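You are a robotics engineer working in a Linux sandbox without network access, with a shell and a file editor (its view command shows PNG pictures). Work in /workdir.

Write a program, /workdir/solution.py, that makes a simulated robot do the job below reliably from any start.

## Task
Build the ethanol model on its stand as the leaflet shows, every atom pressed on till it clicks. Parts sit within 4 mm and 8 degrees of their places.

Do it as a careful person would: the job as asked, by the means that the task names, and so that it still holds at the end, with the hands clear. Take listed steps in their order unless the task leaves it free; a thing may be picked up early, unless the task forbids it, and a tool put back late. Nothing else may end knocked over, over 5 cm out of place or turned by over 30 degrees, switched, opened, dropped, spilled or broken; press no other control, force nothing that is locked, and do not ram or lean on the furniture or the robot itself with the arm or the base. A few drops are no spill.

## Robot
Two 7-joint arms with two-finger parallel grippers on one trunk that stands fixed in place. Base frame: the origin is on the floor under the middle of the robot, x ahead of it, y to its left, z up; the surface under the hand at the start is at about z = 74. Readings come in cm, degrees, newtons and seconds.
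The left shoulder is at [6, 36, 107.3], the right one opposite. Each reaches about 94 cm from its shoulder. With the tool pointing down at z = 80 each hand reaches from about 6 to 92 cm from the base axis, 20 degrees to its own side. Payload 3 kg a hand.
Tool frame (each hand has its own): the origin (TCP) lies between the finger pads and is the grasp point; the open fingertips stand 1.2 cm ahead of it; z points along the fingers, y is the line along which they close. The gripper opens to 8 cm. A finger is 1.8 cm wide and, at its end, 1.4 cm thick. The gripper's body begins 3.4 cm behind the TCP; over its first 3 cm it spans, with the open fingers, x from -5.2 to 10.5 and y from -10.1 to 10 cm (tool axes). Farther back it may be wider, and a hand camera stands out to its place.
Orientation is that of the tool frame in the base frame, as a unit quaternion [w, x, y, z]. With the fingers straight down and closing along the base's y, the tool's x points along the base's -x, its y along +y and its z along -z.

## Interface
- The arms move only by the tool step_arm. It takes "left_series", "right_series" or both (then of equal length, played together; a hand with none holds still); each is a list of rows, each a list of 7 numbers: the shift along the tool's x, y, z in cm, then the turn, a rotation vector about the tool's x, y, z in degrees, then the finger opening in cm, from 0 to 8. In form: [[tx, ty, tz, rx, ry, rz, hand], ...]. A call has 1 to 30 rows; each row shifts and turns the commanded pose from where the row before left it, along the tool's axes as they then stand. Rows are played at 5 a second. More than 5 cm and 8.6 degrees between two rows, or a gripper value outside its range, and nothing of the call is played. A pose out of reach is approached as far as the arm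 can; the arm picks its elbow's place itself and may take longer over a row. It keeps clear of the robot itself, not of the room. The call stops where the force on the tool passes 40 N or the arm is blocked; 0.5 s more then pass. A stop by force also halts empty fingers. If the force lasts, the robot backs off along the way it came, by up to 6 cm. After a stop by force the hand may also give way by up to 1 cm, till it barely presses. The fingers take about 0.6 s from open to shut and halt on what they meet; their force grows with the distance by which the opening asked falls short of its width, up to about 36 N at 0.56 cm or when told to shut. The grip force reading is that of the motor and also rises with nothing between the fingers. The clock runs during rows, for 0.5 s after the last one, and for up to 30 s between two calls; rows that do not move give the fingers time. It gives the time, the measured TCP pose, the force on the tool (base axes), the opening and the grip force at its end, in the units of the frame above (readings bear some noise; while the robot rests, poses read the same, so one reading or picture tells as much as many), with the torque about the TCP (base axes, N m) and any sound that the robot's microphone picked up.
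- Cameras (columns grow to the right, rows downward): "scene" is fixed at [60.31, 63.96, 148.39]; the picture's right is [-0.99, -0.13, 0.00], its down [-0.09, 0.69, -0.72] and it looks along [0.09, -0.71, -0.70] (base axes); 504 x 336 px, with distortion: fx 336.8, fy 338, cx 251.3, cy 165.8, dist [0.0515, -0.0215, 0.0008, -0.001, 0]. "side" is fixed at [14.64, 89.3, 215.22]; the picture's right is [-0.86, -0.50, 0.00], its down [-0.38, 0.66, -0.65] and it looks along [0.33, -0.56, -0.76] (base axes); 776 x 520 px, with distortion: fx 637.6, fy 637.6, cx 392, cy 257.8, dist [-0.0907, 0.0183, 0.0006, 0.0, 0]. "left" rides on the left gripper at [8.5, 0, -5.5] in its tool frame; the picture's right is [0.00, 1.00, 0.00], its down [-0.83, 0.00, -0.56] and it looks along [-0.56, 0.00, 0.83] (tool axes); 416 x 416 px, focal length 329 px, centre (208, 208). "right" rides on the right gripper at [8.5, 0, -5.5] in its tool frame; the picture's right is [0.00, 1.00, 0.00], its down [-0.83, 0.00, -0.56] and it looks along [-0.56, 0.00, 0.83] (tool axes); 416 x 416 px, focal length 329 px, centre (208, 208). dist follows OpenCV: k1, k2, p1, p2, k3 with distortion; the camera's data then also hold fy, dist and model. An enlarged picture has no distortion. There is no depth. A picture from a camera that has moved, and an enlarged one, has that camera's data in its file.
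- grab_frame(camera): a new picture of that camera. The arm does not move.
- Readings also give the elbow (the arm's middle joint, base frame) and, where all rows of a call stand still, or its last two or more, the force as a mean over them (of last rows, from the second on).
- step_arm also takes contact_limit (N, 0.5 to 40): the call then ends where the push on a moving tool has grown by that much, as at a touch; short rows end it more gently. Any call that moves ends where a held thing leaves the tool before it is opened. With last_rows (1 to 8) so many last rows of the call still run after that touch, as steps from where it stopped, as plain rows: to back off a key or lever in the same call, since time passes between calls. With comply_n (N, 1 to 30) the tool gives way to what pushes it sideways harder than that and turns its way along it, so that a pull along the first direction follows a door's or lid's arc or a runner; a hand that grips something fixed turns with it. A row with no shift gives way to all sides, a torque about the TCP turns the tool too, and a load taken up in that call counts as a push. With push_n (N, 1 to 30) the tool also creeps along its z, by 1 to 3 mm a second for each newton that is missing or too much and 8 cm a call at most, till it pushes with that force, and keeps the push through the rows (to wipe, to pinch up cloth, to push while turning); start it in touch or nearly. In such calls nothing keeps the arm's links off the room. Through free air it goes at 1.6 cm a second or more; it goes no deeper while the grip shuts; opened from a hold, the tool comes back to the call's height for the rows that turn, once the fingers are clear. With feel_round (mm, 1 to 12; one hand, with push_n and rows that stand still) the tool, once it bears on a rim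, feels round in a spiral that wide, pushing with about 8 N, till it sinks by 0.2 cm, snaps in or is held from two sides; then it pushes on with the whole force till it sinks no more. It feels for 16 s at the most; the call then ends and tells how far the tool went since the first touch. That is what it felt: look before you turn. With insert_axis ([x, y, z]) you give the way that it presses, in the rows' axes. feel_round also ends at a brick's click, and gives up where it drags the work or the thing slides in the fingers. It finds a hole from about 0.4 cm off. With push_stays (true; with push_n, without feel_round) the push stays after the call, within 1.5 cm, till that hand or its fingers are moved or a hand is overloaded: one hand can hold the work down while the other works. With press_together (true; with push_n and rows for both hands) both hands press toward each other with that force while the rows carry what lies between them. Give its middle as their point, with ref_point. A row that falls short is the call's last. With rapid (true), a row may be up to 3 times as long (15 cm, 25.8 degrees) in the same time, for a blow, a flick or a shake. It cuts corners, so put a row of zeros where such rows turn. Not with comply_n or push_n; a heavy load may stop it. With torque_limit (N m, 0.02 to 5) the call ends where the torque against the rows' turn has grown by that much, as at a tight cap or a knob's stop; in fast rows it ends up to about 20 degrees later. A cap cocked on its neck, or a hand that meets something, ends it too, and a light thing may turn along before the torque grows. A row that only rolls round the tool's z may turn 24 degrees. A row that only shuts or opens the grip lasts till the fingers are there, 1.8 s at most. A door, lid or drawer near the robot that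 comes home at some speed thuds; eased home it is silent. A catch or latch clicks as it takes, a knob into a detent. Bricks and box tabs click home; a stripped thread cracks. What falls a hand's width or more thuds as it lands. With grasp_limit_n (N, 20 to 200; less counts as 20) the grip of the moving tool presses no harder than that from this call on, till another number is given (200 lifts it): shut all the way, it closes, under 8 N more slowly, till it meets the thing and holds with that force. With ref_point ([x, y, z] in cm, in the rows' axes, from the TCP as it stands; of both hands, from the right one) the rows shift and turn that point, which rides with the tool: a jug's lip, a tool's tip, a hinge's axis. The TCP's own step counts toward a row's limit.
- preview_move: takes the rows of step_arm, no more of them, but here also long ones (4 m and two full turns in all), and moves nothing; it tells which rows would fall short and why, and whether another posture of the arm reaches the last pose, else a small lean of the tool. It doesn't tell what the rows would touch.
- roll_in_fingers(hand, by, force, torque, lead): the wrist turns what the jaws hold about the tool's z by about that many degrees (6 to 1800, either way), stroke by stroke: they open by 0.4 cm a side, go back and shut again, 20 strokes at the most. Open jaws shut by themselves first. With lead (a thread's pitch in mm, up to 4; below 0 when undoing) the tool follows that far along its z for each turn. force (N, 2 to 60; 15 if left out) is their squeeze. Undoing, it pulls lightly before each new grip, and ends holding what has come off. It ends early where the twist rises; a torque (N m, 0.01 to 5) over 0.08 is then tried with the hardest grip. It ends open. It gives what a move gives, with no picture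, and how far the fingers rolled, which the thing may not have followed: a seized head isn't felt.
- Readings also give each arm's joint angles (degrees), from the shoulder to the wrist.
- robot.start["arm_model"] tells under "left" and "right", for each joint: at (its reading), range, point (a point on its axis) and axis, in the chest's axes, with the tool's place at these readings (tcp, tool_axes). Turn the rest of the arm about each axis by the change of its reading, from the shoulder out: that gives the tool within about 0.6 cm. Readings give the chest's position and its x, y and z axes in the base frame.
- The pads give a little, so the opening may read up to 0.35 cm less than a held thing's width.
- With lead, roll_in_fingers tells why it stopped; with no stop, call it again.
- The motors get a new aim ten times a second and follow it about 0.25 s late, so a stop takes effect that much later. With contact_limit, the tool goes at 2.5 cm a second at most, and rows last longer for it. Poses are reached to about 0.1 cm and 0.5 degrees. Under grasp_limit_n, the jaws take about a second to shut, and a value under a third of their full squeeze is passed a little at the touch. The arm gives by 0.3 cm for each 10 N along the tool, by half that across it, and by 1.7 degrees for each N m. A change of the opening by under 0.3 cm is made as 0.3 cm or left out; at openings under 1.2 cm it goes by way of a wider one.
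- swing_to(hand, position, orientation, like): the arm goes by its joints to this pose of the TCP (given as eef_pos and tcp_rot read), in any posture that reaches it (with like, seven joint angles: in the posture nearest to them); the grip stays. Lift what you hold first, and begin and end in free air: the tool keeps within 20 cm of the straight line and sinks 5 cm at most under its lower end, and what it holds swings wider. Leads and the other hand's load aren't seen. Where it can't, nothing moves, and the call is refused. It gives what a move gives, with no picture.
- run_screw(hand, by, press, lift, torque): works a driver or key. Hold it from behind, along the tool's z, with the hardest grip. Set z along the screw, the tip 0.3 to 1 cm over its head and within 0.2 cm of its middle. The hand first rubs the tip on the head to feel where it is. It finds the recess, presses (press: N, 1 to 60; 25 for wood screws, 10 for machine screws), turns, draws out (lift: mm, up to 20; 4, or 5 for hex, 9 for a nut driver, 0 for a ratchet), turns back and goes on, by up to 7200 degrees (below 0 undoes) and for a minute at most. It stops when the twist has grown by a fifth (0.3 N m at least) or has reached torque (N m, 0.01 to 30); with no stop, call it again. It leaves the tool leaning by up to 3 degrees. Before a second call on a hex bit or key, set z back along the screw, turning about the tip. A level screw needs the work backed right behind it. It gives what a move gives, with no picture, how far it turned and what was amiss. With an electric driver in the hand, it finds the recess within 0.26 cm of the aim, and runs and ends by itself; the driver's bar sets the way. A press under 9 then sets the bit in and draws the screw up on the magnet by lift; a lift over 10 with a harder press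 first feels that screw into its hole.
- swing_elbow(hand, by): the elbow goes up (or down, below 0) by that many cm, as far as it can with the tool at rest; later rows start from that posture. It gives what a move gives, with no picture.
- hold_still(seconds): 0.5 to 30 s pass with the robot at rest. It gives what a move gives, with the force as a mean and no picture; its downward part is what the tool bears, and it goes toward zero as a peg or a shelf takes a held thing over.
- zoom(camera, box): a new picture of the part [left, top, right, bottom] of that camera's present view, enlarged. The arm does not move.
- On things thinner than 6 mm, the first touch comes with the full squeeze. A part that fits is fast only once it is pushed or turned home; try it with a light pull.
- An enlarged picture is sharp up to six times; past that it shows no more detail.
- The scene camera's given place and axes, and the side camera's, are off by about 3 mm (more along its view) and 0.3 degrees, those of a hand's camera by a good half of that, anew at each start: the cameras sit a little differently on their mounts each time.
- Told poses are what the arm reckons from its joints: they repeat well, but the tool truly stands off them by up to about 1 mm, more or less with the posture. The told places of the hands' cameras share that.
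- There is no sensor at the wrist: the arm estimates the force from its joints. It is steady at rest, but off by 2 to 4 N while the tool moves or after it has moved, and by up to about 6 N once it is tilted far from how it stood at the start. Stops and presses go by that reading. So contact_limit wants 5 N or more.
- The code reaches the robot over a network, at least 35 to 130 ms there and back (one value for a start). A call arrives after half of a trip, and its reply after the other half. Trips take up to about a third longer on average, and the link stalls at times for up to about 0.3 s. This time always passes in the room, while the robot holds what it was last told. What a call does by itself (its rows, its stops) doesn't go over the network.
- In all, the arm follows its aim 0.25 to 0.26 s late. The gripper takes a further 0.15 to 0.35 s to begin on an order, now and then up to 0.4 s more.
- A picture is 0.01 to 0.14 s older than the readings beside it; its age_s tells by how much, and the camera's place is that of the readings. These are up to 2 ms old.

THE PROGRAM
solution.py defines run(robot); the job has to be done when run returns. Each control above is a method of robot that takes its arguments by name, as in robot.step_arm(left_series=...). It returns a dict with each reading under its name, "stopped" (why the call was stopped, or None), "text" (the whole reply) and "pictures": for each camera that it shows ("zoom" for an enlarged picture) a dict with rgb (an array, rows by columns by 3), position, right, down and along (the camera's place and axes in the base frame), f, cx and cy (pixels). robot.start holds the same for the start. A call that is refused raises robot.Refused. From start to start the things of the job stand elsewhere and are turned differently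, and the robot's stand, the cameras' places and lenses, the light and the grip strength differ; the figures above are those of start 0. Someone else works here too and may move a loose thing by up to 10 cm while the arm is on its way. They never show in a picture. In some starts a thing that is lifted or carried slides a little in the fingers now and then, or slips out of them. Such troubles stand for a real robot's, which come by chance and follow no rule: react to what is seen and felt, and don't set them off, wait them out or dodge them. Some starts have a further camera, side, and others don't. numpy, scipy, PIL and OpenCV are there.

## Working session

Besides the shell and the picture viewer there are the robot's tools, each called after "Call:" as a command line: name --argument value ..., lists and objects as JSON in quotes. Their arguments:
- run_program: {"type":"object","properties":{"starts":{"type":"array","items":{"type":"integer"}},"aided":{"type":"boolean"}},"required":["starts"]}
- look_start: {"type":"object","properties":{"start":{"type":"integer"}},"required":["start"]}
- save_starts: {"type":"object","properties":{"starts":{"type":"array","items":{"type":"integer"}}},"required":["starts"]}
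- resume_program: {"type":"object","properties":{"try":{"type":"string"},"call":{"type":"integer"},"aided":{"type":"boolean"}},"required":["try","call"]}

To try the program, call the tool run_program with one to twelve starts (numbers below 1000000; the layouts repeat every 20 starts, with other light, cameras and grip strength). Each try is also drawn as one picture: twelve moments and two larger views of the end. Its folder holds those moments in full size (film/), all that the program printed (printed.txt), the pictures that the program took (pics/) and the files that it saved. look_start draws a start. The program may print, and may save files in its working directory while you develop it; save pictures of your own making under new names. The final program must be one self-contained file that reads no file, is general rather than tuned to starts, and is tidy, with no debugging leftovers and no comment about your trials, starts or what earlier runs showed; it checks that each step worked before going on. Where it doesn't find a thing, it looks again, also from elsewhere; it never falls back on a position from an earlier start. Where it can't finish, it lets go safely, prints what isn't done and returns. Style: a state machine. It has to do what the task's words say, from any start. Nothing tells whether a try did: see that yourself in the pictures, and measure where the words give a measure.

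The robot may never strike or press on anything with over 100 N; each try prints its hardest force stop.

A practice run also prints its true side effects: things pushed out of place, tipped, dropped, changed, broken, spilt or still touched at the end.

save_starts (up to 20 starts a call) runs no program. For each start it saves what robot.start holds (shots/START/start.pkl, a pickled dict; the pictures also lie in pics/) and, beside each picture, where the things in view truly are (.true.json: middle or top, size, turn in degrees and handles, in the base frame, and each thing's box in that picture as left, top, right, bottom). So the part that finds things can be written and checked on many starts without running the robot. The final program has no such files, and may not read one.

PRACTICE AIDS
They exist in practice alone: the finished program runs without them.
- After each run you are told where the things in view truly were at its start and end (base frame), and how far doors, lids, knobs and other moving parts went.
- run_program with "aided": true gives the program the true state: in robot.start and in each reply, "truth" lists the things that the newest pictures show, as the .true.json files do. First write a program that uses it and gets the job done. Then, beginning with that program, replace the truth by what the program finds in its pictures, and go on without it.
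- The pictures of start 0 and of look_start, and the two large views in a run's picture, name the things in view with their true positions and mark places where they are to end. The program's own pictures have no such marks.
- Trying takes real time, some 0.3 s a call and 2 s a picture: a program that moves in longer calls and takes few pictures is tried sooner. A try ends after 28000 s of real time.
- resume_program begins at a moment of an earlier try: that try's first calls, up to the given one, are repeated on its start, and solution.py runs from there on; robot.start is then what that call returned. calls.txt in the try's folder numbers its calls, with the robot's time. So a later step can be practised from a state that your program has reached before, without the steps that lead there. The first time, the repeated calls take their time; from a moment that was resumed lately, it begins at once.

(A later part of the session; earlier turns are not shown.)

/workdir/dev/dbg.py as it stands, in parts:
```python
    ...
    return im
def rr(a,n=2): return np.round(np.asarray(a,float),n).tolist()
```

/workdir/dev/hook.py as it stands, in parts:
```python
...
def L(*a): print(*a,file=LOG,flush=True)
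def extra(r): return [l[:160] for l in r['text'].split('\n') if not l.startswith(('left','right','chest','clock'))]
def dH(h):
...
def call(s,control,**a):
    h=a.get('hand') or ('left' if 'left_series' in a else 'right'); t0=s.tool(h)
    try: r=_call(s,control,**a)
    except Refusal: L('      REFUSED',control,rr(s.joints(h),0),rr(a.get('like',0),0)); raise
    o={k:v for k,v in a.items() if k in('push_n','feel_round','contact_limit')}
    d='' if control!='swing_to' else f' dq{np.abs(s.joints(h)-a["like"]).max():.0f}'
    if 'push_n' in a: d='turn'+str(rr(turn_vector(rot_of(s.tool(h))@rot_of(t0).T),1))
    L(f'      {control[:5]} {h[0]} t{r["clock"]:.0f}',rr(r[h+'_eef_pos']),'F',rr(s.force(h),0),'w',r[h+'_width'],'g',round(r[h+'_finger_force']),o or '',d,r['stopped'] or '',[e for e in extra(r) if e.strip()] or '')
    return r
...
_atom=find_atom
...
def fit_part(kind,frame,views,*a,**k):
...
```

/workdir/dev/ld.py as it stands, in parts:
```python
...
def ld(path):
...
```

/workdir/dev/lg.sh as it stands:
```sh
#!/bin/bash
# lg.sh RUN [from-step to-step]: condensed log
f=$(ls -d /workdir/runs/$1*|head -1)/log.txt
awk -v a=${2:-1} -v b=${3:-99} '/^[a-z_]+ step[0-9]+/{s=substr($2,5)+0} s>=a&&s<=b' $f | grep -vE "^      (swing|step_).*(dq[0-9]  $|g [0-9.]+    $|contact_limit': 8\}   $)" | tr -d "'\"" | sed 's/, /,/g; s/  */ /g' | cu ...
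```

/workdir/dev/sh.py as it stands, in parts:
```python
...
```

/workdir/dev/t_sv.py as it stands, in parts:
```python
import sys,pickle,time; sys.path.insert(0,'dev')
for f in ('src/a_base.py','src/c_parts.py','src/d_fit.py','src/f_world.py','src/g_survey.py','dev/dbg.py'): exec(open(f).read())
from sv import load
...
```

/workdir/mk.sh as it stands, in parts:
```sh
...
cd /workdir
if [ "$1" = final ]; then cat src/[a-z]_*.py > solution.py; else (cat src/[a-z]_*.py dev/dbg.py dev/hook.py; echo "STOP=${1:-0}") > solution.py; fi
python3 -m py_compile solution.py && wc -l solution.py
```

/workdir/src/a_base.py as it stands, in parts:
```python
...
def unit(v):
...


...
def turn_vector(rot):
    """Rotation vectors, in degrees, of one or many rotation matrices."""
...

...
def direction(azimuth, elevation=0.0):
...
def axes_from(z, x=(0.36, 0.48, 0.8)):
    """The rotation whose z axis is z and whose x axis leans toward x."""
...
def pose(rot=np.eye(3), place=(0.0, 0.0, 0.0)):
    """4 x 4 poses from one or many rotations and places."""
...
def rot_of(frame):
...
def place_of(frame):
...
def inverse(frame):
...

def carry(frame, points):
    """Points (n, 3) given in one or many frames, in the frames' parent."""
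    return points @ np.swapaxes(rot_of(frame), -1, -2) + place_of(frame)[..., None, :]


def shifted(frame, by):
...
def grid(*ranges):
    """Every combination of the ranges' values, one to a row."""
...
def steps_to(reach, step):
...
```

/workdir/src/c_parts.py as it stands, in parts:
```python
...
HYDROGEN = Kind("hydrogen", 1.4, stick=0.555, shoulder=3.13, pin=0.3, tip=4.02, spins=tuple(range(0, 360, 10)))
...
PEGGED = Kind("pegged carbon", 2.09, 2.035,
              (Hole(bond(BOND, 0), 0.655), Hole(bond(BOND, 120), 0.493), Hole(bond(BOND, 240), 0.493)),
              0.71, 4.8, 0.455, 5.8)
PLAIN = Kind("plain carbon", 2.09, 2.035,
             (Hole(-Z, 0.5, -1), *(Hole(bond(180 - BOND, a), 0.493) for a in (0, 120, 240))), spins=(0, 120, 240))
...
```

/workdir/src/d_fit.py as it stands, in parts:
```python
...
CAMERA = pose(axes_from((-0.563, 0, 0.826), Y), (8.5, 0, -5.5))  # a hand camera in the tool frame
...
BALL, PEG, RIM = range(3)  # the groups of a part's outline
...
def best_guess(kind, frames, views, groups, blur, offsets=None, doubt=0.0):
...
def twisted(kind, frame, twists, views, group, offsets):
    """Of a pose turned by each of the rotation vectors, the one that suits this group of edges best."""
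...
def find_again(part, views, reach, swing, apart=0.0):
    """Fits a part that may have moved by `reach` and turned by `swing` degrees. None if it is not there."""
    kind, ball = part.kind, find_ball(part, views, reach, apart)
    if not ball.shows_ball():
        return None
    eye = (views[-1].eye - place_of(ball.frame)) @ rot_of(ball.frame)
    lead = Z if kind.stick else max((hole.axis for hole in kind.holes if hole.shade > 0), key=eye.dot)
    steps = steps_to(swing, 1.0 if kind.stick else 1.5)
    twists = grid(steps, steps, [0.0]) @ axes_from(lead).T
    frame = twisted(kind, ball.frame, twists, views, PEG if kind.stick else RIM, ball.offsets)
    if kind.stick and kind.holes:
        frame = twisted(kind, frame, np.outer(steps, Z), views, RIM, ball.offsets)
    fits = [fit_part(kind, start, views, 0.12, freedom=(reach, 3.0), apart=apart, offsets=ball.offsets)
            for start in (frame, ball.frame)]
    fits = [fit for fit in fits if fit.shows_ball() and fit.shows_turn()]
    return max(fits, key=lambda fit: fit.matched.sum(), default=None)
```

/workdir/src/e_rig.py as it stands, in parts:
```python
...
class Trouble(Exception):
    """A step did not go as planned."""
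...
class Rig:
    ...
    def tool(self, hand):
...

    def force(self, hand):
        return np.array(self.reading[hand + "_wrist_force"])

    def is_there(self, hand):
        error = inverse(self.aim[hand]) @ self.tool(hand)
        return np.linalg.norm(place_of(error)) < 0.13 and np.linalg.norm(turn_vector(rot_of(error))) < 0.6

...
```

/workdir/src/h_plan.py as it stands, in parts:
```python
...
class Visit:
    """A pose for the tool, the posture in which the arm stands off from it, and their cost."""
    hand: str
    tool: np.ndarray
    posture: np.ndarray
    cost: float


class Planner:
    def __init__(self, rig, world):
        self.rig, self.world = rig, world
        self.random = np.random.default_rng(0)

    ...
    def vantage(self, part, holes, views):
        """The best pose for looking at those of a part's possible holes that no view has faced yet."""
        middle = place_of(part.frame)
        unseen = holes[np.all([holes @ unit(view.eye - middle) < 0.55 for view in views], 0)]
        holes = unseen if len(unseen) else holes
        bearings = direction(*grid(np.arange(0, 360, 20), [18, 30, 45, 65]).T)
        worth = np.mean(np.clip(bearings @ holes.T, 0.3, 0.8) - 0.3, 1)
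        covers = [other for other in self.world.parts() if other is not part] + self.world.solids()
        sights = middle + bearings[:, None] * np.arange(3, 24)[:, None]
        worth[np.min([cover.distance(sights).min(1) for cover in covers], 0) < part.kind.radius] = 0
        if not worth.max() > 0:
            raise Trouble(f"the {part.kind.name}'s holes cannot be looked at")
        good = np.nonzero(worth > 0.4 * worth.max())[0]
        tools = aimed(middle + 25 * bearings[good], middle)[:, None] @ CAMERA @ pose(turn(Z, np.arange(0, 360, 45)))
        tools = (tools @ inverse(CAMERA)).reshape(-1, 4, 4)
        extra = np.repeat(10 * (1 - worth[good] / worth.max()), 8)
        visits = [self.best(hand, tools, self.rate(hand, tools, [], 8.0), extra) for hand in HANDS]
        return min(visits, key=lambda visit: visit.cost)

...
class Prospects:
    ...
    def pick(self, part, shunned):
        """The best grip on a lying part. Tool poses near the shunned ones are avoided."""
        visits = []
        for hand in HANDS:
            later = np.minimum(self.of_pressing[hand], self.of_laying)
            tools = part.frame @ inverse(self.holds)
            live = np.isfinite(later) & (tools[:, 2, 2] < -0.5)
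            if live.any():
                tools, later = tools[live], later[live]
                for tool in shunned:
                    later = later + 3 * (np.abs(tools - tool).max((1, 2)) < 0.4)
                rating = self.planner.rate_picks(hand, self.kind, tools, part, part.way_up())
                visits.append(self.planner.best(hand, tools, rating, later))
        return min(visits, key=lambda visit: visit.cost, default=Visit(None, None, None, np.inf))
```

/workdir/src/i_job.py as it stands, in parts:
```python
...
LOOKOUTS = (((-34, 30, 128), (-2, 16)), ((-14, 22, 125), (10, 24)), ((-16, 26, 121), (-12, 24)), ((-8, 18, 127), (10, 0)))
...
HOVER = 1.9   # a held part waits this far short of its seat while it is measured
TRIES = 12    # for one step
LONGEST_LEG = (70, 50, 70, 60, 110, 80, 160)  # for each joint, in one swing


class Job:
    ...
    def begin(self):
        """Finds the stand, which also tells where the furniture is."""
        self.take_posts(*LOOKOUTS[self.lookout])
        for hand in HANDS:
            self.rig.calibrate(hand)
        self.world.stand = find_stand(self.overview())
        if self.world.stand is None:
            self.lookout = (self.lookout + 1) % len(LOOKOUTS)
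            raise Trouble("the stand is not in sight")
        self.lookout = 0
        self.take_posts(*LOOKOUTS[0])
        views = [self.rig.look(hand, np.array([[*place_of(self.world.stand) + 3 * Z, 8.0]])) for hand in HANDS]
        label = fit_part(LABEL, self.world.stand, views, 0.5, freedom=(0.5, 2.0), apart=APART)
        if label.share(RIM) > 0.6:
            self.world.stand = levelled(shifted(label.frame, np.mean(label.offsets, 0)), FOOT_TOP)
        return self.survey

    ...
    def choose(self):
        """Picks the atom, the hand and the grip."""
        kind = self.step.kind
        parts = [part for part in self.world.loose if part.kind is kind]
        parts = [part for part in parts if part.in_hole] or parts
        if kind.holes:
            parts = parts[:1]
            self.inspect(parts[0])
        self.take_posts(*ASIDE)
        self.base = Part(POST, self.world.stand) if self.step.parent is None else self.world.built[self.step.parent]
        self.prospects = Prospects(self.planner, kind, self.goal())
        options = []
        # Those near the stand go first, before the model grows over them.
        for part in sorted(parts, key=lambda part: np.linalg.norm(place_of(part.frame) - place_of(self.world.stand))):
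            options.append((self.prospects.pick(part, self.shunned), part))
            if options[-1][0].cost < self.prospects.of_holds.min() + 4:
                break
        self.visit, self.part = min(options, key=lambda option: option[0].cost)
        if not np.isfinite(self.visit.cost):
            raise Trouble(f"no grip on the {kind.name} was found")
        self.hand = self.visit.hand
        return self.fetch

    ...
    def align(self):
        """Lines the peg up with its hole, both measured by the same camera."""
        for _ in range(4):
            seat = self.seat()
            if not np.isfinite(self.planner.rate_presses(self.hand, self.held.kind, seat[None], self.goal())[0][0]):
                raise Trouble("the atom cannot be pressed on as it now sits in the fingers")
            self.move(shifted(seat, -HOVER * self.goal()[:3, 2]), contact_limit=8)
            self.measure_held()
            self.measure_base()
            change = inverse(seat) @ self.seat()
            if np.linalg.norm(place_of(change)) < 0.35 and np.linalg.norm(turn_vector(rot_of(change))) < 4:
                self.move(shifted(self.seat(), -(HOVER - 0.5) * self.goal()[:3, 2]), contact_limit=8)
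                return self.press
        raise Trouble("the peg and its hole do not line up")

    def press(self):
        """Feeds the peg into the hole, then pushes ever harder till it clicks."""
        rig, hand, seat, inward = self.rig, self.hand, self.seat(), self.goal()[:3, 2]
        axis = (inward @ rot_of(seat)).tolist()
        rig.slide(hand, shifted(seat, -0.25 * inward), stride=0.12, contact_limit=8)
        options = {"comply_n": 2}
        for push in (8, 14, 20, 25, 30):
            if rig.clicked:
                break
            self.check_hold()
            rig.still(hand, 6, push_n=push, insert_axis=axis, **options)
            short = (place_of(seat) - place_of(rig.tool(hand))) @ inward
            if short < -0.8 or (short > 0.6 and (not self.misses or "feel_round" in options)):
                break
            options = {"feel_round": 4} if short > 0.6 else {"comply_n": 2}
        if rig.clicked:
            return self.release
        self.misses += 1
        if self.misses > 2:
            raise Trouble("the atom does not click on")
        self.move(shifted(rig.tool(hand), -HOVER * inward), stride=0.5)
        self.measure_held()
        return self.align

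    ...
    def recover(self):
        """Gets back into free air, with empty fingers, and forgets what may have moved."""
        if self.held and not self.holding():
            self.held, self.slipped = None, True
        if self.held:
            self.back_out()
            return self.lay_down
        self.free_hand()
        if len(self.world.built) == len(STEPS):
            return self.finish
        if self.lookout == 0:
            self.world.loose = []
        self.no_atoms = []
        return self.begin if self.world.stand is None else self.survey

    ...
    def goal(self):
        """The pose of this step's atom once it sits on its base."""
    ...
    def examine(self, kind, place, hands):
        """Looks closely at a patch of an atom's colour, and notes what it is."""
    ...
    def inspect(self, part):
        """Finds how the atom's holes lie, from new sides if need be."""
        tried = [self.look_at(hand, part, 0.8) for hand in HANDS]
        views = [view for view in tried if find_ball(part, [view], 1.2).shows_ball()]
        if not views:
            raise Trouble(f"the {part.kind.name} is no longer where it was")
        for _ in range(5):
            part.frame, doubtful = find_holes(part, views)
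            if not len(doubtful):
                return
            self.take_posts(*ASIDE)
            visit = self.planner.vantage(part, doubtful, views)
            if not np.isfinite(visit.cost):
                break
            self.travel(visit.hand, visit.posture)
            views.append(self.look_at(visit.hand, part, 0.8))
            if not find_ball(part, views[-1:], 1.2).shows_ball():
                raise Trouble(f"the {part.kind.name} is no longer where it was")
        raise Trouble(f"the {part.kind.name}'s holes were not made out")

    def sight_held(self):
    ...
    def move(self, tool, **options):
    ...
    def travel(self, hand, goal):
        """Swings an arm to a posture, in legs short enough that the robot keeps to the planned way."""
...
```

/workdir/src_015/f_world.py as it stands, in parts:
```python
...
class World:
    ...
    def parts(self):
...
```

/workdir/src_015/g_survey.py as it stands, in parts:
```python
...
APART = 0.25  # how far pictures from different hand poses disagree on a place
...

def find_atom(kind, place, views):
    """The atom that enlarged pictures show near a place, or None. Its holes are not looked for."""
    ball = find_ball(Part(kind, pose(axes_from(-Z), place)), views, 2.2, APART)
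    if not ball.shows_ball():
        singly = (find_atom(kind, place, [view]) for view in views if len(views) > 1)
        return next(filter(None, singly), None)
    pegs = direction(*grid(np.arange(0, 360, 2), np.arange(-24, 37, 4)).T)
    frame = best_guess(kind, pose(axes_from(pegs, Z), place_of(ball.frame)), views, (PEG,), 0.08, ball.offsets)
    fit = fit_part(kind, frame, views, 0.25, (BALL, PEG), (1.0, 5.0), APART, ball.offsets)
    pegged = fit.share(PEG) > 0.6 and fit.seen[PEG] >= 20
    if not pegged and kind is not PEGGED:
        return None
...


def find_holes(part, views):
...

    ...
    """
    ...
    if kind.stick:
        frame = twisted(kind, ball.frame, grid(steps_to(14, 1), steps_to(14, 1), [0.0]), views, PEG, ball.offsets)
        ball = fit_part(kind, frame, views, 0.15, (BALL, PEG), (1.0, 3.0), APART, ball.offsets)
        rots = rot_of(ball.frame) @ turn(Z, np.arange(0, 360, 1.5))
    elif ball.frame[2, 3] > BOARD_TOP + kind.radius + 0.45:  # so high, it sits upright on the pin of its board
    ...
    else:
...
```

View /tmp/m.png

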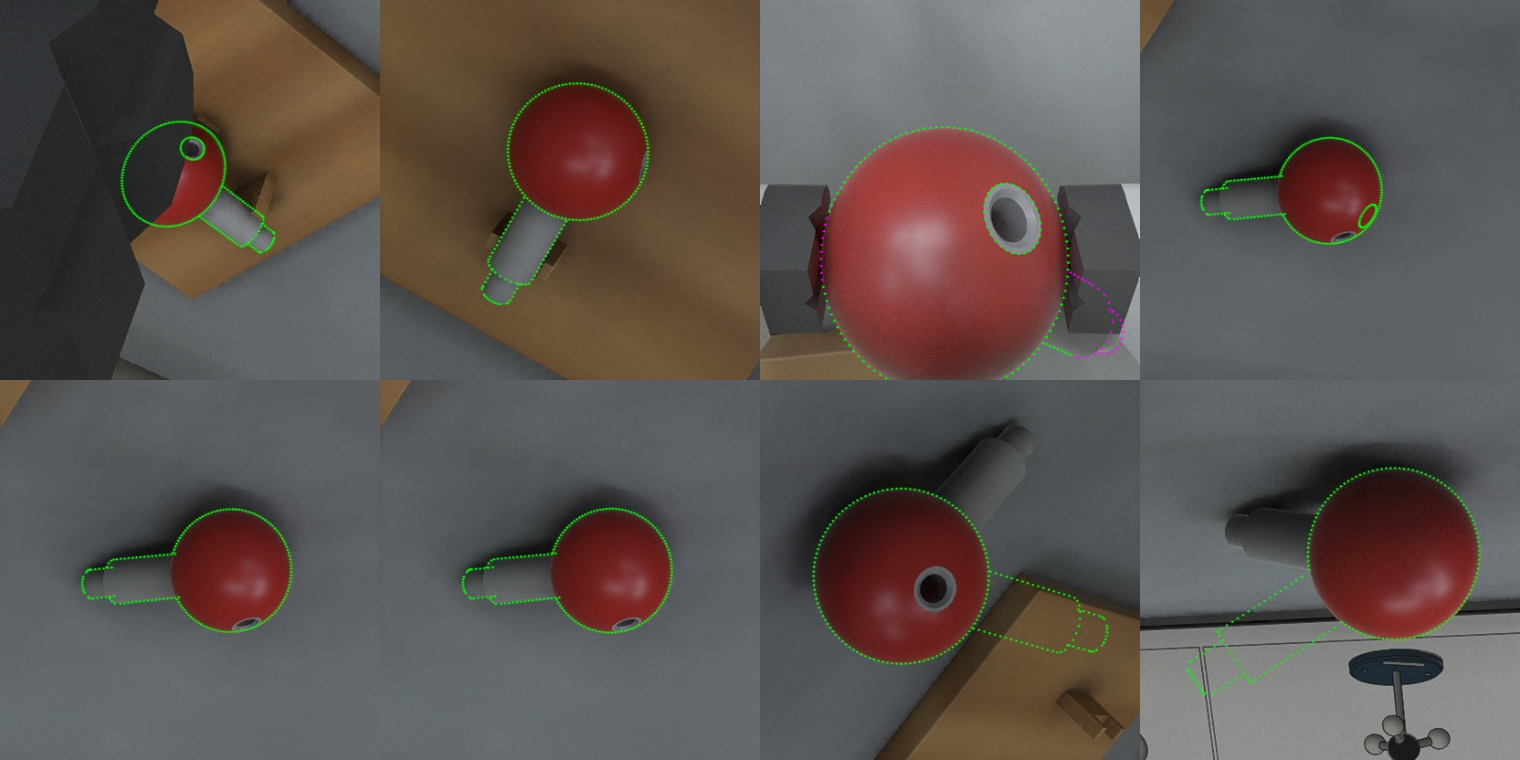

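```bash
cd /workdir
grep -h "atom#" runs/015_*/log.txt runs/020_*/log.txt | python3 -c "
import sys,re,collections
C=collections.defaultdict(collections.Counter)
for l in sys.stdin:
    m=re.search(r\"\('(\w+)', \[([-\d., ]+)\], ([-\d.]+), ([-\d.]+)\)\",l)
    if m: C[m[1]][int(round(float(m[4])/4)*4)]+=1
for k,v in C.items(): print(k,sorted(v.items()))
"; grep -H "atom#" runs/015_*/log.txt runs/020_*/log.txt | grep -E ", (1[0-9]|2[0-9]|3[0-9]|[6-9])\.0\)" | grep -v start35 | cut -c1-200; cat dev/t_atom.py; cat dev/t_holes.py
```

```text
oxy [(-16, 16), (-12, 1), (-8, 1), (0, 20), (32, 12)]
peg [(-20, 1), (-16, 22), (-4, 1), (36, 1)]
pla [(-88, 19)]
hyd [(-16, 5), (0, 138), (8, 1), (16, 4), (28, 1), (32, 3)]
runs/015_start28/log.txt:    atom#7 hyd [38.1, 13.9, 76.4] ('hyd', [38.0, 13.9, 76.6], 37.0, 10.0) [105, 65, 0]/[105, 66, 0]
runs/015_start28/log.txt:    atom#9 hyd [45.9, 18.9, 76.4] ('hyd', [45.8, 18.8, 76.4], 46.0, 29.0) [105, 60, 0]/[105, 64, 0]
runs/015_start34/log.txt:    atom#3 peg [24.2, -40.5, 77.0] ('peg', [24.2, -40.7, 76.1], 141.0, 35.0) [107, 14, 0]/[107, 22, 0]
runs/020_start25/log.txt:    atom#5 hyd [38.8, 15.9, 76.4] ('hyd', [38.5, 15.9, 76.7], 40.0, 15.0) [106, 66, 0]/[106, 67, 0]
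runs/020_start36/log.txt:    atom#4 hyd [46.9, 9.4, 76.4] ('hyd', [46.6, 9.3, 76.5], 46.0, 14.0) [106, 61, 0]/[106, 64, 0]
runs/020_start36/log.txt:    atom#8 hyd [43.2, 14.4, 76.4] ('hyd', [42.9, 14.3, 76.4], 44.0, 15.0) [106, 63, 0]/[106, 64, 0]
runs/020_start36/log.txt:    atom#9 hyd [39.4, 19.4, 76.4] ('hyd', [39.2, 19.2, 76.5], 43.0, 18.0) [106, 62, 0]/[106, 64, 0]
exec(open('/workdir/dev/ld.py').read())
import time
_f=fit_part; LAST=[]
def fit_part(*a,**k):
    f=_f(*a,**k); LAST.append(f); return f
run=sys.argv[1]; ims=[]
for f in sorted(glob.glob(f'/workdir/runs/{run}*/f*_atom.pkl')+glob.glob(f'/workdir/runs/{run}*/f*_holes.pkl')):
    n=int(f.split('/')[-1][1:4])
    if len(sys.argv)>2 and str(n) not in sys.argv[2:]: continue
    k,vs,(fr,)=ld(f); t=time.time()
    if 'atom' in f:
        p=find_atom(PEGGED if k is PLAIN else k,place_of(fr),vs)
        print(n,rr(place_of(fr),1),p and (p.kind.name[:3],rr(place_of(p.frame),1),rr(azimuth_of(p.frame[:3,2]),0),rr(np.degrees(np.arcsin(p.frame[2,2])),0)),end=' ')
    else:
        fr,d=find_holes(Part(k,fr),vs); p=Part(k,fr); print(n,'holes',k.name[:3],'x',rr(fr[:3,0]),'z',rr(fr[:3,2]),len(d),end=' ')
    print(LAST[-1].matched.astype(int).tolist(),LAST[-1].seen.astype(int).tolist())
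    ims.append(draw(vs[-1],[p] if p else []))
mont(ims[:24],'/tmp/m.png',6,330)
exec(open('/workdir/dev/ld.py').read())
import time
_h=hole_support; S=[0]
def hole_support(*a):
    S[0]=_h(*a); return S[0]
ims=[]; seen=set()
for run in sys.argv[1:]:
  for f in sorted(glob.glob(f'/workdir/runs/{run}*/f*_holes.pkl')):
    k,vs,(fr,)=ld(f); key=(f.split('/')[-2],k.name,len(vs),tuple(np.round(place_of(fr)/3)))
    if key in seen: continue
    seen.add(key); p=Part(k,fr); t=time.time()
    for v in vs:
        for b in v.covers[:4]: v.blank(b.corners())
    vs=[v for v in vs if find_ball(p,[v],1.2).shows_ball()]
    fr,d=find_holes(p,vs); print(len(ims),f.split('/')[-2][:3]+f.split('/')[-2][9:],f.split('/')[-1][1:4],k.name[:3],len(vs),'x',rr(fr[:3,0]),'z',rr(fr[:3,2]),'doubt',len(d),'best',rr(S[0].max(),1),f'{time.time()-t:.0f}s'); ims.append(draw(vs[-1],[Part(k,fr)]))
mont(ims[:35],'/tmp/m.png',7,270)
```

```bash
cd /workdir; W=190 dev/lg.sh 020_start24 9 9 | sed 's/\[head pan[^]]*\]\]//; s/head pan[^]]*\]//' | grep -v "swing" | head -50
```

```text
survey step9 t578 real1027
choose step9 t588 real1041
 plan right 2.2 pos[0.0,0.0,0.35] pitch80.0 slant-0.0 roll-0.0 [53.0,51.0,-3.0,81.0,-8.0,41.0,-131.0]
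fetch step9 t596 real1063
 again#72 hyd ([55.2,21.94,76.36],d,[0.1,-0.08,-0.12],turn,[0.2,1.7,0.0]) [105,57,0]/[105,64,0]
 again#73 hyd ([55.26,21.95,76.48],d,[0.06,0.0,0.12],turn,[-0.0,-0.9,-0.0]) [199,125,0]/[209,128,0]
 again#74 hyd ([55.22,21.94,81.85],d,[-0.03,-0.06,-0.15],turn,[0.4,-2.3,0.0]) [75,63,0]/[76,64,0]
 held pos[-0.06,0.06,0.54] pitch78.3 slant-0.5 roll-2.7
bring step9 t623 real1091
 again#75 hyd ([54.03,-14.07,103.3],d,[0.03,-0.0,0.08],turn,[-0.3,-2.7,-0.0]) [68,60,0]/[75,64,0]
 held pos[-0.13,0.03,0.51] pitch75.7 slant-0.3 roll-1.1
 visit 1.1 [-2.0,16.0,4.0,120.0,68.0,93.0,-137.0]
align step9 t629 real1102
 again#76 hyd ([54.04,-14.05,101.95],d,[-0.01,-0.0,-0.0],turn,[-0.1,0.8,0.0]) [70,60,0]/[76,64,0]
 held pos[-0.13,0.03,0.51] pitch76.5 slant-0.1 roll-0.7
 base#77 [54.03,-14.01,95.03] d [0.02,0.06,0.08] turn [0.0,0.0,0.0] [91,0,0]/[97,0,0]
 seat [54.24,-14.5,100.11] in [-0.0,0.0,-1.0]
press step9 t633 real1109
 step_ r t635 [54.27,-14.55,101.09] F [2.0,1.0,2.0] w 2.64 g 35 {contact_limit: 8} stopped in row 8 (right hand): the force on the tool changed by as much as was asked; the commanded pose no
 step_ r t637 [54.27,-14.55,101.08] F [1.0,1.0,7.0] w 2.64 g 35 {push_n: 8} turn[0.1,-0.0,0.1] 
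 again#78 hyd ([54.03,-14.05,103.0],d,[-0.01,0.01,0.05],turn,[0.0,-0.8,0.0]) [71,58,0]/[75,64,0]
 held pos[-0.18,0.04,0.51] pitch75.7 slant-0.2 roll-0.8
align step9 t639 real1119
 again#79 hyd ([54.0,-13.92,102.01],d,[0.0,0.02,-0.01],turn,[0.1,0.3,0.0]) [71,61,0]/[74,64,0]
 held pos[-0.17,0.03,0.53] pitch76.0 slant-0.3 roll-1.2
 base#80 [54.02,-14.01,95.03] d [-0.01,0.0,-0.0] turn [0.0,0.0,0.0] [88,0,0]/[95,0,0]
 seat [54.24,-14.52,100.07] in [-0.0,0.0,-1.0]
press step9 t643 real1126
 step_ r t645 [54.24,-14.48,101.07] F [2.0,2.0,2.0] w 2.64 g 35 {contact_limit: 8} stopped in row 9 (right hand): the force on the tool changed by as much as was asked; the commanded pose no
 step_ r t647 [54.25,-14.49,101.06] F [1.0,2.0,7.0] w 2.64 g 35 {push_n: 8} turn[-0.0,0.0,0.2] 
 step_ r t661 [55.14,-14.76,98.33] F [1.0,3.0,4.0] w 2.64 g 35 {push_n: 14,feel_round: 4} turn[-2.0,-2.3,1.0] stopped in row 6 (right hand): it sank and bears again,or is held from two sides
 again#81 hyd ([54.93,-14.32,100.2],d,[0.02,-0.06,0.0],turn,[0.6,33.7,0.1]) [66,63,0]/[71,68,0]
 held pos[-0.16,0.03,0.47] pitch109.7 slant-0.8 roll-177.3
align step9 t663 real1154
 TROUBLE the atom cannot be pressed on as it now sits in the fingers
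 state# 82
recover step9 t663 real1154
lay_down step9 t665 real1157
 again#83 hyd ([75.86,-34.07,80.9],d,[0.02,-0.06,-0.02],turn,[0.1,-0.3,-0.0]) [64,64,0]/[71,68,0]
 held pos[-0.09,0.01,0.46] pitch109.4 slant-1.0 roll-176.9
 step_ r t676 [75.92,-34.3,75.8] F [0.0,2.0,1.0] w 2.64 g 35 {contact_limit: 5} 
 visit 10.9 [-4.0,47.0,2.0,88.0,25.0,49.0,-109.0]
survey step9 t679 real1178
 atom#84 hyd [75.6,-34.5,76.4] (hyd,[75.9,-34.9,75.4],-94.0,-16.0) [234,105,0]/[234,120,0]
choose step9 t689 real1192
 plan right 2.0 pos[0.0,0.0,0.35] pitch70.0 slant0.0 roll0.0 [2.0,46.0,-0.0,89.0,-5.0,45.0,-81.0]
fetch step9 t697 real1209
 again#85 hyd ([76.13,-34.96,75.44],d,[0.21,-0.09,-0.0],turn,[0.1,0.9,0.0]) [94,59,0]/[105,64,0]
 again#86 hyd ([76.13,-34.95,75.44],d,[-0.0,0.0,-0.0],turn,[0.1,-0.3,-0.0]) [198,119,0]/[209,128,0]
 again#87 hyd ([75.94,-34.86,80.82],d,[-0.03,0.1,-0.04],turn,[-0.3,-3.0,0.0]) [67,64,0]/[75,64,0]
```

```bash
cd /workdir; cat > dev/press_err.py <<'EOF'
# lateral offset (tool at snap - seat) split into the camera's depth direction and across it
import re
exec(open('/workdir/dev/ld.py').read())
rows={}
for run in sys.argv[1:]:
  for d in sorted(glob.glob(f'/workdir/runs/{run}_start*')):
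    step=0
    for l in open(d+'/log.txt'):
        m=re.match(r'(\w+) step(\d+)',l)
        if m:
            if int(m[2])!=step: miss=0
            st,step=m[1],int(m[2]); miss+=st=='press'; feel=False
        m=re.match(r'\s+base#(\d+) (\[.*?\]) d (\[.*?\])',l)
        if m: bn,bp,bd=int(m[1]),np.array(eval(m[2])),np.array(eval(m[3]))
        m=re.match(r'\s+held .*pitch([-\d.]+)',l)
        if m: pitch=float(m[1])
        m=re.match(r'\s+seat (\[.*?\]) in (\[.*?\])',l)
        if m: seat,inw=np.array(eval(m[1])),unit(np.array(eval(m[2])))
        if st=='press' and 'feel_round' in l: feel=True
        if st=='press' and 'snap' in l:
            p=np.array(eval(re.search(r't\d+ (\[.*?\])',l)[1])); k,vs,_=ld(f'{d}/f{bn:03d}_base.pkl')
            s=unit(bp-vs[0].eye); u=unit(s-(s@inw)*inw); v=np.cross(inw,u); e=p-seat
            rows.setdefault(step,[]).append(f"{d[-2:]}:p{pitch:.0f} {e@u*10:+.1f},{e@v*10:+.1f},{e@inw*10:+.1f}{'*'*(miss-1)}")
for s in sorted(rows): print(s,' | '.join(rows[s]))
EOF
python3 dev/press_err.py 015 020
```

```text
1 20:p21 +0.9,-0.1,+0.4 | 23:p21 -0.7,+0.0,-0.8 | 26:p22 +0.1,+0.2,-0.1 | 28:p21 +0.0,+0.0,-0.1 | 34:p20 -0.4,-0.1,-0.4 | 37:p20 -0.9,-0.1,-0.3 | 21:p19 +1.9,-0.6,-1.1 | 22:p20 -0.3,+0.2,-0.5 | 24:p21 -0.1,-0.1,-0.6 | 25:p21 +0.5,+0.2,-2.0 | 27:p9 -0.3,+0.1,+0.1 | 29:p10 -0.3,-0.7,-0.9 | 30:p21 -1.2,+0.2,-1.0 | 31:p21 -0.2,-0.2,-0.4 | 32:p20 +1.3,-0.1,-1.2 | 33:p21 -0.0,-0.2,-0.3 | 35:p20 +0.6,+0.2,-2.1 | 36:p21 +0.3,-0.1,-1.8
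2 20:p79 -0.2,+0.3,-0.5 | 23:p88 +0.1,+0.2,-0.0 | 26:p88 -0.1,+0.3,-0.5 | 28:p89 +0.8,+0.2,-0.9* | 34:p89 +0.7,+0.1,-1.0 | 37:p78 +0.0,+0.1,-0.2 | 21:p88 -0.3,+0.4,-0.3 | 22:p78 -0.1,+0.3,-0.5 | 24:p87 +0.3,-0.3,-0.3 | 25:p78 +0.1,+0.3,-0.0 | 27:p89 +0.9,+0.2,-1.2* | 29:p78 -0.3,+0.7,-0.2 | 30:p89 +0.5,+0.0,-1.0 | 31:p89 +0.1,+0.1,-0.5 | 32:p78 +0.1,+0.3,-0.3 | 33:p88 +0.1,+0.4,-0.7 | 35:p88 -0.5,+0.5,-0.3 | 36:p89 -0.2,+0.0,-0.1
3 20:p78 +0.6,-0.5,-1.0* | 23:p88 +1.0,+0.4,-1.0* | 26:p88 +0.2,-0.3,-0.7 | 28:p79 +0.6,-0.0,-0.6 | 34:p84 +1.6,+0.2,-0.9* | 37:p88 -1.0,-1.1,-0.1 | 21:p77 +1.7,+0.4,-0.6* | 22:p88 +0.1,-0.2,-0.7 | 24:p84 +1.1,-0.0,-0.8* | 25:p89 +0.3,-0.4,-0.6 | 27:p89 -0.2,-0.2,-0.3 | 29:p77 +0.6,-0.2,-0.6 | 30:p89 +0.2,-0.2,-0.6 | 31:p88 -0.3,-0.4,-0.3 | 32:p88 +0.5,+0.3,-0.3 | 33:p88 +1.7,+0.1,-1.3* | 35:p77 +1.3,+0.2,-0.4* | 36:p74 -0.7,-0.1,-0.5
4 20:p89 -0.4,-0.7,+0.0 | 23:p88 -0.2,+0.4,-0.5 | 26:p89 +0.6,+0.3,-0.3 | 28:p87 -0.2,+0.4,-0.4 | 34:p86 -0.9,+0.1,+0.4 | 37:p78 -0.0,-0.4,-0.6 | 21:p89 -0.0,+0.3,-0.3 | 22:p89 +0.2,-0.2,-0.4 | 24:p89 +0.4,+0.1,-0.6 | 25:p70 +0.4,+0.2,-0.0 | 27:p87 +0.1,-0.0,-0.0 | 29:p86 +0.2,+0.4,-1.0 | 30:p90 +0.0,+0.0,-0.2 | 31:p89 -0.1,-0.0,-0.1 | 32:p86 +0.0,-0.1,-0.5 | 33:p89 -0.7,-0.0,+0.2 | 35:p89 -0.0,+0.0,-0.7 | 36:p92 +0.0,+0.1,+0.0
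5 20:p30 +0.8,-0.3,+1.0 | 23:p40 +1.4,-0.6,+0.5 | 26:p30 +1.1,-0.1,+0.2 | 28:p39 +0.9,-0.0,+1.0 | 34:p24 +0.5,-0.7,+0.4 | 37:p31 +0.7,+0.0,+0.7 | 21:p40 +0.4,-0.1,+0.6 | 22:p30 +0.5,+0.7,+0.6 | 24:p40 +0.8,-0.7,+0.3 | 25:p31 +0.9,-0.0,+0.3 | 27:p30 +1.1,+0.3,+0.5 | 29:p27 +0.4,+0.4,+0.8 | 30:p30 +0.2,-0.3,+0.6 | 31:p30 +0.7,+0.2,+0.8 | 32:p50 +0.7,-0.3,+0.2 | 33:p51 +0.9,-0.0,+0.1 | 35:p41 +1.2,-0.2,+0.9 | 36:p70 +0.4,-0.2,+0.1
6 20:p51 -0.8,-0.3,+0.4 | 23:p49 -1.3,+0.1,-0.1 | 26:p30 -0.8,-0.6,-0.4 | 28:p28 -1.3,-0.1,-0.5 | 34:p37 -0.6,+0.3,+0.1 | 37:p40 -1.1,+0.0,-0.1 | 21:p59 -0.8,+0.1,+0.1 | 22:p60 -0.3,+0.3,+0.5 | 24:p50 -0.6,-0.2,-0.0 | 25:p60 -1.3,+0.4,+0.4 | 27:p40 -0.9,+0.4,-0.5 | 29:p56 -1.1,+0.7,-0.1 | 30:p41 -0.9,+0.3,-0.1 | 31:p59 -0.4,+0.1,+0.6 | 32:p50 -1.2,+0.3,-0.1 | 33:p47 -0.5,+0.1,+0.0 | 36:p50 -1.2,+0.7,+0.0
7 20:p88 -0.6,-0.7,-0.2 | 23:p77 -0.1,-0.1,-0.5* | 26:p78 -0.2,-0.1,-0.4 | 28:p76 -0.1,+0.4,+0.3 | 34:p74 -0.0,-0.1,-0.0 | 37:p76 -0.7,-0.4,+0.2 | 21:p78 -0.7,-0.2,-0.2 | 22:p77 -0.4,+0.2,-0.3 | 24:p78 -0.3,-0.1,+0.0 | 25:p90 -0.1,+0.2,-0.6 | 27:p79 -0.2,-0.2,+0.2 | 29:p67 -1.1,+0.2,-0.2 | 30:p78 -0.9,+0.1,-0.0 | 31:p78 -0.6,-0.1,+0.2 | 32:p78 -0.9,+0.2,+0.3 | 33:p77 -0.0,+0.5,-0.4 | 36:p72 -0.8,-0.3,-0.1
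8 20:p67 +1.9,+0.0,-0.0* | 23:p78 -0.9,-0.4,-0.6 | 26:p79 -0.2,-0.4,+0.2 | 28:p75 -0.7,-0.2,+0.3 | 34:p77 +0.1,-0.5,+0.6 | 37:p66 +0.6,-0.1,-0.4 | 21:p89 -0.1,-0.2,+0.2 | 22:p78 +0.4,+0.5,-0.4 | 24:p78 +0.0,+0.2,-0.3 | 25:p80 -0.2,+0.2,-0.3 | 27:p79 -0.1,-0.1,+0.0 | 29:p79 -0.4,+0.2,+0.2 | 30:p79 -0.4,+0.2,+0.1 | 31:p79 -0.2,-0.2,-0.2 | 32:p58 -0.3,+0.2,+0.2 | 33:p79 -0.2,+0.6,-0.1 | 36:p81 -0.4,-0.1,+0.2
9 20:p67 -0.2,-0.1,+0.3* | 23:p89 -0.5,+0.2,-0.1 | 26:p56 +0.6,-0.1,+0.2* | 28:p54 -1.0,-0.5,+0.5 | 34:p89 +0.1,-0.2,+0.0 | 37:p45 -1.8,-0.4,-0.0* | 21:p99 -0.7,+0.2,+0.3 | 22:p88 +0.1,-0.3,-0.8** | 24:p65 +0.0,-0.9,+0.2** | 25:p73 -0.1,-0.6,-0.2 | 27:p79 -0.1,-0.0,+0.0* | 29:p66 -0.3,-0.1,-0.1 | 30:p78 -0.2,+0.2,-0.2 | 31:p78 +0.8,-0.6,-0.2 | 32:p36 -1.4,-0.8,-0.1 | 33:p85 -0.6,-0.0,-0.1 | 36:p97 -1.0,-0.5,+0.3****
```

```bash
cd /workdir; W=170 dev/lg.sh 020_start36 6 6 | sed 's/\[head pan[^]]*\]\]//' | grep -E "again|held|plan|atom|holes|step6" | head -30; python3 dev/sh.py 020_start36/47 020_start36/48 020_start36/49 020_start36/50
```

```text
survey step6 t304 real525
choose step6 t313 real541
 holes#46 oxy x [0.11,0.99,0.05] z [0.99,-0.11,0.01] doubt 0 [221,126,30]/[240,132,30]
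 plan left 11.0 pos[0.0,-0.0,0.35] pitch-110.0 slant40.0 roll-9.5 [58.0,52.0,0.0,75.0,16.0,60.0,1.0]
fetch step6 t321 real555
 again#47 oxy ([39.01,-27.65,76.99],d,[-0.06,-0.0,-0.1],turn,[0.6,-0.2,-1.2]) [118,63,26]/[120,64,30]
 again#48 oxy ([39.01,-27.62,77.05],d,[-0.0,0.04,0.06],turn,[0.7,-0.4,-0.3]) [212,87,49]/[240,90,60]
 again#49 oxy ([39.05,-27.64,82.48],d,[0.09,0.02,-0.06],turn,[26.3,0.5,-9.9]) [80,2,30]/[85,2,30]
 held pos[-0.03,0.09,0.36] pitch-73.6 slant40.9 roll8.8
bring step6 t342 real583
lay_down step6 t342 real583
 again#50 oxy ([34.93,-10.91,81.48],d,[0.03,-0.04,-0.03],turn,[0.2,-0.2,-0.3]) [84,1,30]/[87,2,30]
 held pos[-0.07,0.05,0.39] pitch-73.4 slant40.7 roll8.8
survey step6 t359 real619
 atom#51 oxy [36.4,-12.1,77.0] (oxy,[36.6,-11.6,76.0],38.0,-18.0) [210,120,0]/[228,121,0]
choose step6 t368 real637
 holes#52 oxy x [-0.13,0.59,0.79] z [0.75,0.58,-0.31] doubt 0 [209,117,60]/[228,124,60]
 plan right 6.3 pos[0.0,0.0,0.35] pitch50.0 slant0.0 roll-20.0 [28.0,9.0,5.0,154.0,-122.0,11.0,-71.0]
fetch step6 t377 real654
 again#53 oxy ([36.53,-11.48,76.07],d,[-0.08,0.17,-0.07],turn,[-0.1,0.1,0.4]) [100,60,30]/[112,66,30]
 again#54 oxy ([36.54,-11.47,76.23],d,[0.01,0.02,0.15],turn,[0.6,-0.9,-0.5]) [159,104,60]/[220,133,60]
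 again#55 oxy ([36.53,-11.53,81.7],d,[-0.04,0.06,-0.06],turn,[0.2,-0.1,0.0]) [91,60,30]/[95,67,30]
 held pos[0.04,-0.08,0.44] pitch49.0 slant-0.5 roll-20.5
bring step6 t398 real682
 again#56 oxy ([49.06,-22.02,95.95],d,[0.11,-0.06,-0.13],turn,[-0.5,0.6,0.5]) [89,64,30]/[96,67,30]
 held pos[-0.03,0.07,0.5] pitch49.7 slant-0.2 roll-19.8
align step6 t410 real705
 again#57 oxy ([48.9,-20.7,95.64],d,[-0.07,0.02,0.02],turn,[0.1,-0.0,-0.1]) [90,63,30]/[99,67,30]
 held pos[-0.02,-0.0,0.51] pitch49.6 slant-0.3 roll-20.0
press step6 t414 real714
020_start36/47 True [([118, 0, 0], [120, 0, 0], [0.0, 0.0, 0.0]), ([118, 63, 26], [120, 64, 30], [1.0, -0.0, -1.0]), ([118, 63, 26], [120, 64, 30], [1.0, -0.0, -1.0])]
020_start36/48 True [([217, 0, 0], [240, 0, 0], [0.0, 0.0, 0.0]), ([210, 87, 48], [240, 90, 60], [1.0, -0.0, -0.0]), ([212, 87, 49], [240, 90, 60], [1.0, -0.0, -0.0])]
020_start36/49 True [([80, 0, 0], [84, 0, 0], [0.0, 0.0, 0.0]), ([80, 2, 30], [85, 2, 30], [26.0, 1.0, -10.0]), ([80, 0, 30], [85, 0, 30], [-0.0, 1.0, -0.0])]
020_start36/50 True [([86, 0, 0], [87, 0, 0], [0.0, 0.0, 0.0]), ([86, 0, 7], [87, 0, 30], [18.0, 15.0, 14.0]), ([84, 1, 30], [87, 2, 30], [0.0, -0.0, -0.0])]
```

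View /tmp/m.png

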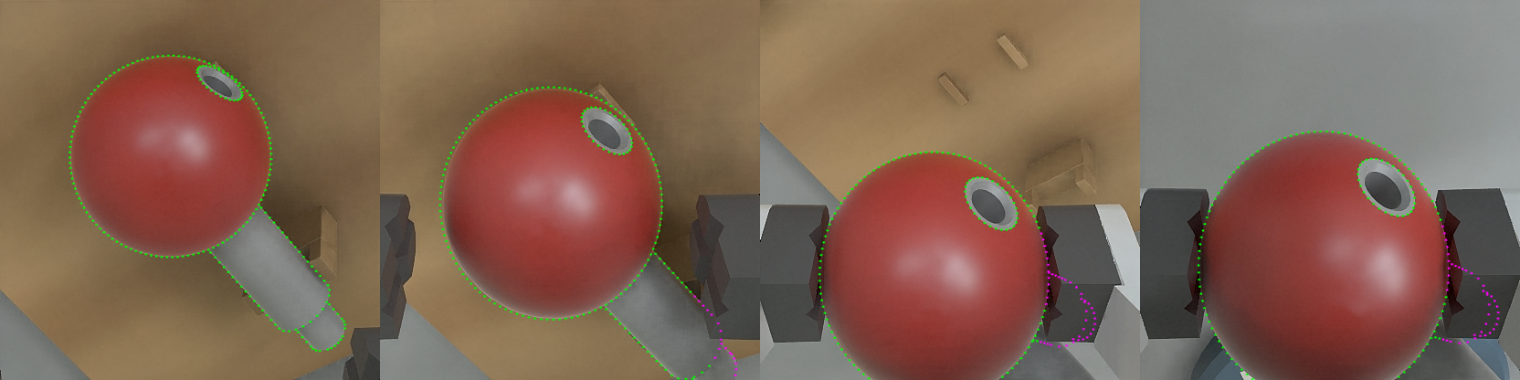

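```bash
cd /workdir; cp -r src src_020; python3 - <<'EOF'
import re
def sub(f,a,b):
    s=open(f).read(); assert s.count(a)==1,(f,a,s.count(a)); open(f,'w').write(s.replace(a,b))
g='src/g_survey.py'
sub(g,'''def find_atom(kind, place, views):
    """The atom that enlarged pictures show near a place, or None. Its holes are not looked for."""
    ball =''','''def find_peg(kind, ball, views):
    """Adds the peg to the fit of a lying ball. One view leaves its slope in doubt, so resting slopes are preferred."""
    azimuth, slope = grid(np.arange(0, 360, 2), np.arange(-36, 49, 3)).T
    guesses = pose(axes_from(direction(azimuth, slope), Z), place_of(ball.frame))
    frame = best_guess(kind, guesses, views, (PEG,), 0.08, ball.offsets, np.maximum(np.abs(slope + 8) - 8, 0) / 4)
    return fit_part(kind, frame, views, 0.25, (BALL, PEG), (1.0, 5.0), APART, ball.offsets)


def find_atom(kind, place, views):
    """The atom that enlarged pictures show near a place, or None. Its holes are not looked for."""
    kind = PEGGED if kind is PLAIN else kind
    ball =''')
sub(g,'''    pegs = direction(*grid(np.arange(0, 360, 2), np.arange(-24, 37, 4)).T)
    frame = best_guess(kind, pose(axes_from(pegs, Z), place_of(ball.frame)), views, (PEG,), 0.08, ball.offsets)
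    fit = fit_part(kind, frame, views, 0.25, (BALL, PEG), (1.0, 5.0), APART, ball.offsets)
''','''    fit = find_peg(kind, ball, views)
''')
sub(g,'''        frame = twisted(kind, ball.frame, grid(steps_to(14, 1), steps_to(14, 1), [0.0]), views, PEG, ball.offsets)
        ball = fit_part(kind, frame, views, 0.15, (BALL, PEG), (1.0, 3.0), APART, ball.offsets)
''','''        ball = ball if part.in_hole else find_peg(kind, ball, views)
''')
d='src/d_fit.py'
sub(d,'''    return max(fits, key=lambda fit: fit.matched.sum(), default=None)''',
'''    return max(fits, default=None, key=lambda fit: fit.matched.sum() - turn_between(part.frame, fit.frame) / 4)''')
a='src/a_base.py'
sub(a,'''def carry(frame, points):''','''def turn_between(a, b):
    return np.linalg.norm(turn_vector(rot_of(a).T @ rot_of(b)), axis=-1)


def span_between(a, b):
    return np.linalg.norm(place_of(a) - place_of(b), axis=-1)


def carry(frame, points):''')
e='src/e_rig.py'
sub(e,'''        error = inverse(self.aim[hand]) @ self.tool(hand)
        return np.linalg.norm(place_of(error)) < 0.13 and np.linalg.norm(turn_vector(rot_of(error))) < 0.6''',
'''        aim, tool = self.aim[hand], self.tool(hand)
        return span_between(aim, tool) < 0.13 and turn_between(aim, tool) < 0.6''')
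sub(e,'''    def force(self, hand):
        return np.array(self.reading[hand + "_wrist_force"])

''','')
sub('dev/hook.py',"rr(s.force(h),0)","rr(r[h+'_wrist_force'],0)")
sub('dev/hook.py',"('left','right','chest','clock')","('left','right','chest','clock','head')")
h='src/h_plan.py'
sub(h,'''        if not worth.max() > 0:
            raise Trouble(f"the {part.kind.name}'s holes cannot be looked at")
''','''        if not worth.max() > 0:
            return NO_VISIT
''')
sub(h,'''    cost: float


class Planner''','''    cost: float


NO_VISIT = Visit(None, None, None, np.inf)


class Planner''')
sub(h,"default=Visit(None, None, None, np.inf))","default=NO_VISIT)")
j='src/i_job.py'
sub(j,'''TRIES = 12    # for one step
''','''TRIES = 12    # for one step
# One camera is least sure along its line of sight, so a peg that misses its hole is tried again shifted that way.
PROBES = (0.0, 0.14, -0.14, 0.26, -0.26, 0.0)
''')
sub(j,'''            self.lookout = (self.lookout + 1) % len(LOOKOUTS)
            raise Trouble(f"no loose''','''            world.loose = [part for part in world.loose if part.kind.radius != self.step.kind.radius]
            self.lookout = (self.lookout + 1) % len(LOOKOUTS)
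            raise Trouble(f"no loose''')
sub(j,"            parts = parts[:1]\n","            parts = [max(parts, key=lambda part: part.frame[2, 3])]\n")
sub(j,"sorted(parts, key=lambda part: np.linalg.norm(place_of(part.frame) - place_of(self.world.stand)))","sorted(parts, key=lambda part: span_between(part.frame, self.world.stand))")
sub(j,'''            change = inverse(seat) @ self.seat()
            if np.linalg.norm(place_of(change)) < 0.35 and np.linalg.norm(turn_vector(rot_of(change))) < 4:
                self.move(shifted(self.seat(), -(HOVER - 0.5) * self.goal()[:3, 2]), contact_limit=8)
                return self.press
''','''            if span_between(seat, self.seat()) < 0.35 and turn_between(seat, self.seat()) < 4:
                return self.press
''')
sub(j,'''        rig, hand, seat, inward = self.rig, self.hand, self.seat(), self.goal()[:3, 2]
        axis = (inward @ rot_of(seat)).tolist()
''','''        rig, hand, inward = self.rig, self.hand, self.goal()[:3, 2]
        away = axes_from(inward, place_of(self.goal()) - place_of(rig.tool(hand) @ CAMERA))[:, 0]
        seat, last = shifted(self.seat(), PROBES[self.misses] * away), self.misses == len(PROBES) - 1
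        axis = (inward @ rot_of(seat)).tolist()
        self.move(shifted(seat, -(HOVER - 0.5) * inward), contact_limit=8)
''')
sub(j,'(not self.misses or "feel_round" in options)','(not last or "feel_round" in options)')
sub(j,'''        self.misses += 1
        if self.misses > 2:
            raise Trouble("the atom does not click on")
''','''        if last:
            raise Trouble("the atom does not click on")
        self.misses += 1
''')
sub(j,'''        self.no_atoms = []
        return self.begin''','''        self.no_atoms, part = [], self.part
        if part and not part.in_hole and span_between(part.frame, self.rig.tool(self.hand)) < 8:
            self.examine(part.kind, place_of(part.frame), [self.hand])
        return self.begin''')
sub(j,'''        """Finds how the atom's holes lie, from new sides if need be."""''','''        """Finds how the atom's holes lie, from new sides if need be. Those that no side shows are guessed."""''')
sub(j,'''            if not np.isfinite(visit.cost):
                break
            self.travel(visit.hand''','''            if not np.isfinite(visit.cost):
                return
            self.travel(visit.hand''')
sub(j,'''        raise Trouble(f"the {part.kind.name}'s holes were not made out")
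''','')
EOF
cat > dev/t_peg.py <<'EOF'
exec(open('/workdir/dev/ld.py').read())
import collections,re
C=collections.defaultdict(collections.Counter)
for run in sys.argv[1:]:
  for f in sorted(glob.glob(f'/workdir/runs/{run}*/f*_atom.pkl')):
    k,vs,(fr,)=ld(f)
    if k is not HYDROGEN or len(vs)==1 or hash(f)%5==0:
        p=find_atom(k,place_of(fr),vs)
        if p: 
            s=np.degrees(np.arcsin(p.frame[2,2])); C[p.kind.name][int(round(s/4)*4)]+=1
            if s>5: print(f[-28:],len(vs),p.kind.name,rr(s,0))
        else: C['none'][k.name]+=1
for k,v in C.items(): print(k,sorted(v.items()))
EOF
time python3 dev/t_peg.py 015 020_start36 020_start25 020_start35; python3 dev/t_holes.py 020_start35 | cut -c1-140
```

```text
oxygen [(-20, 2), (-16, 19), (0, 10)]
pegged carbon [(-20, 1), (-16, 10), (-4, 1)]
plain carbon [(-88, 11)]
hydrogen [(-4, 2), (0, 80)]
none [('hydrogen', 19), ('pegged carbon', 3)]
0 02035 011 pla 2 x [0.74, -0.68, 0.03] z [0.03, -0.01, -1.0] doubt 0 best 22.6 1s
1 02035 042 peg 2 x [0.45, -0.29, 0.85] z [0.82, 0.5, -0.27] doubt 0 best 40.6 1s
2 02035 049 oxy 2 x [0.23, 0.97, 0.05] z [0.97, -0.23, 0.01] doubt 0 best 17.2 1s
3 02035 055 oxy 1 x [0.66, 0.19, 0.72] z [0.55, -0.78, -0.3] doubt 23 best 4.6 1s
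4 02035 056 oxy 2 x [0.67, 0.2, 0.72] z [0.55, -0.78, -0.29] doubt 0 best 19.5 1s
5 02035 057 oxy 3 x [0.67, 0.2, 0.71] z [0.55, -0.78, -0.3] doubt 0 best 19.7 2s
6 02035 058 oxy 4 x [0.67, 0.2, 0.71] z [0.55, -0.78, -0.3] doubt 0 best 33.2 3s
7 02035 059 oxy 5 x [0.67, 0.2, 0.71] z [0.55, -0.78, -0.3] doubt 0 best 47.1 4s
real	1m7.923s
user	1m5.800s
sys	0m5.125s
```

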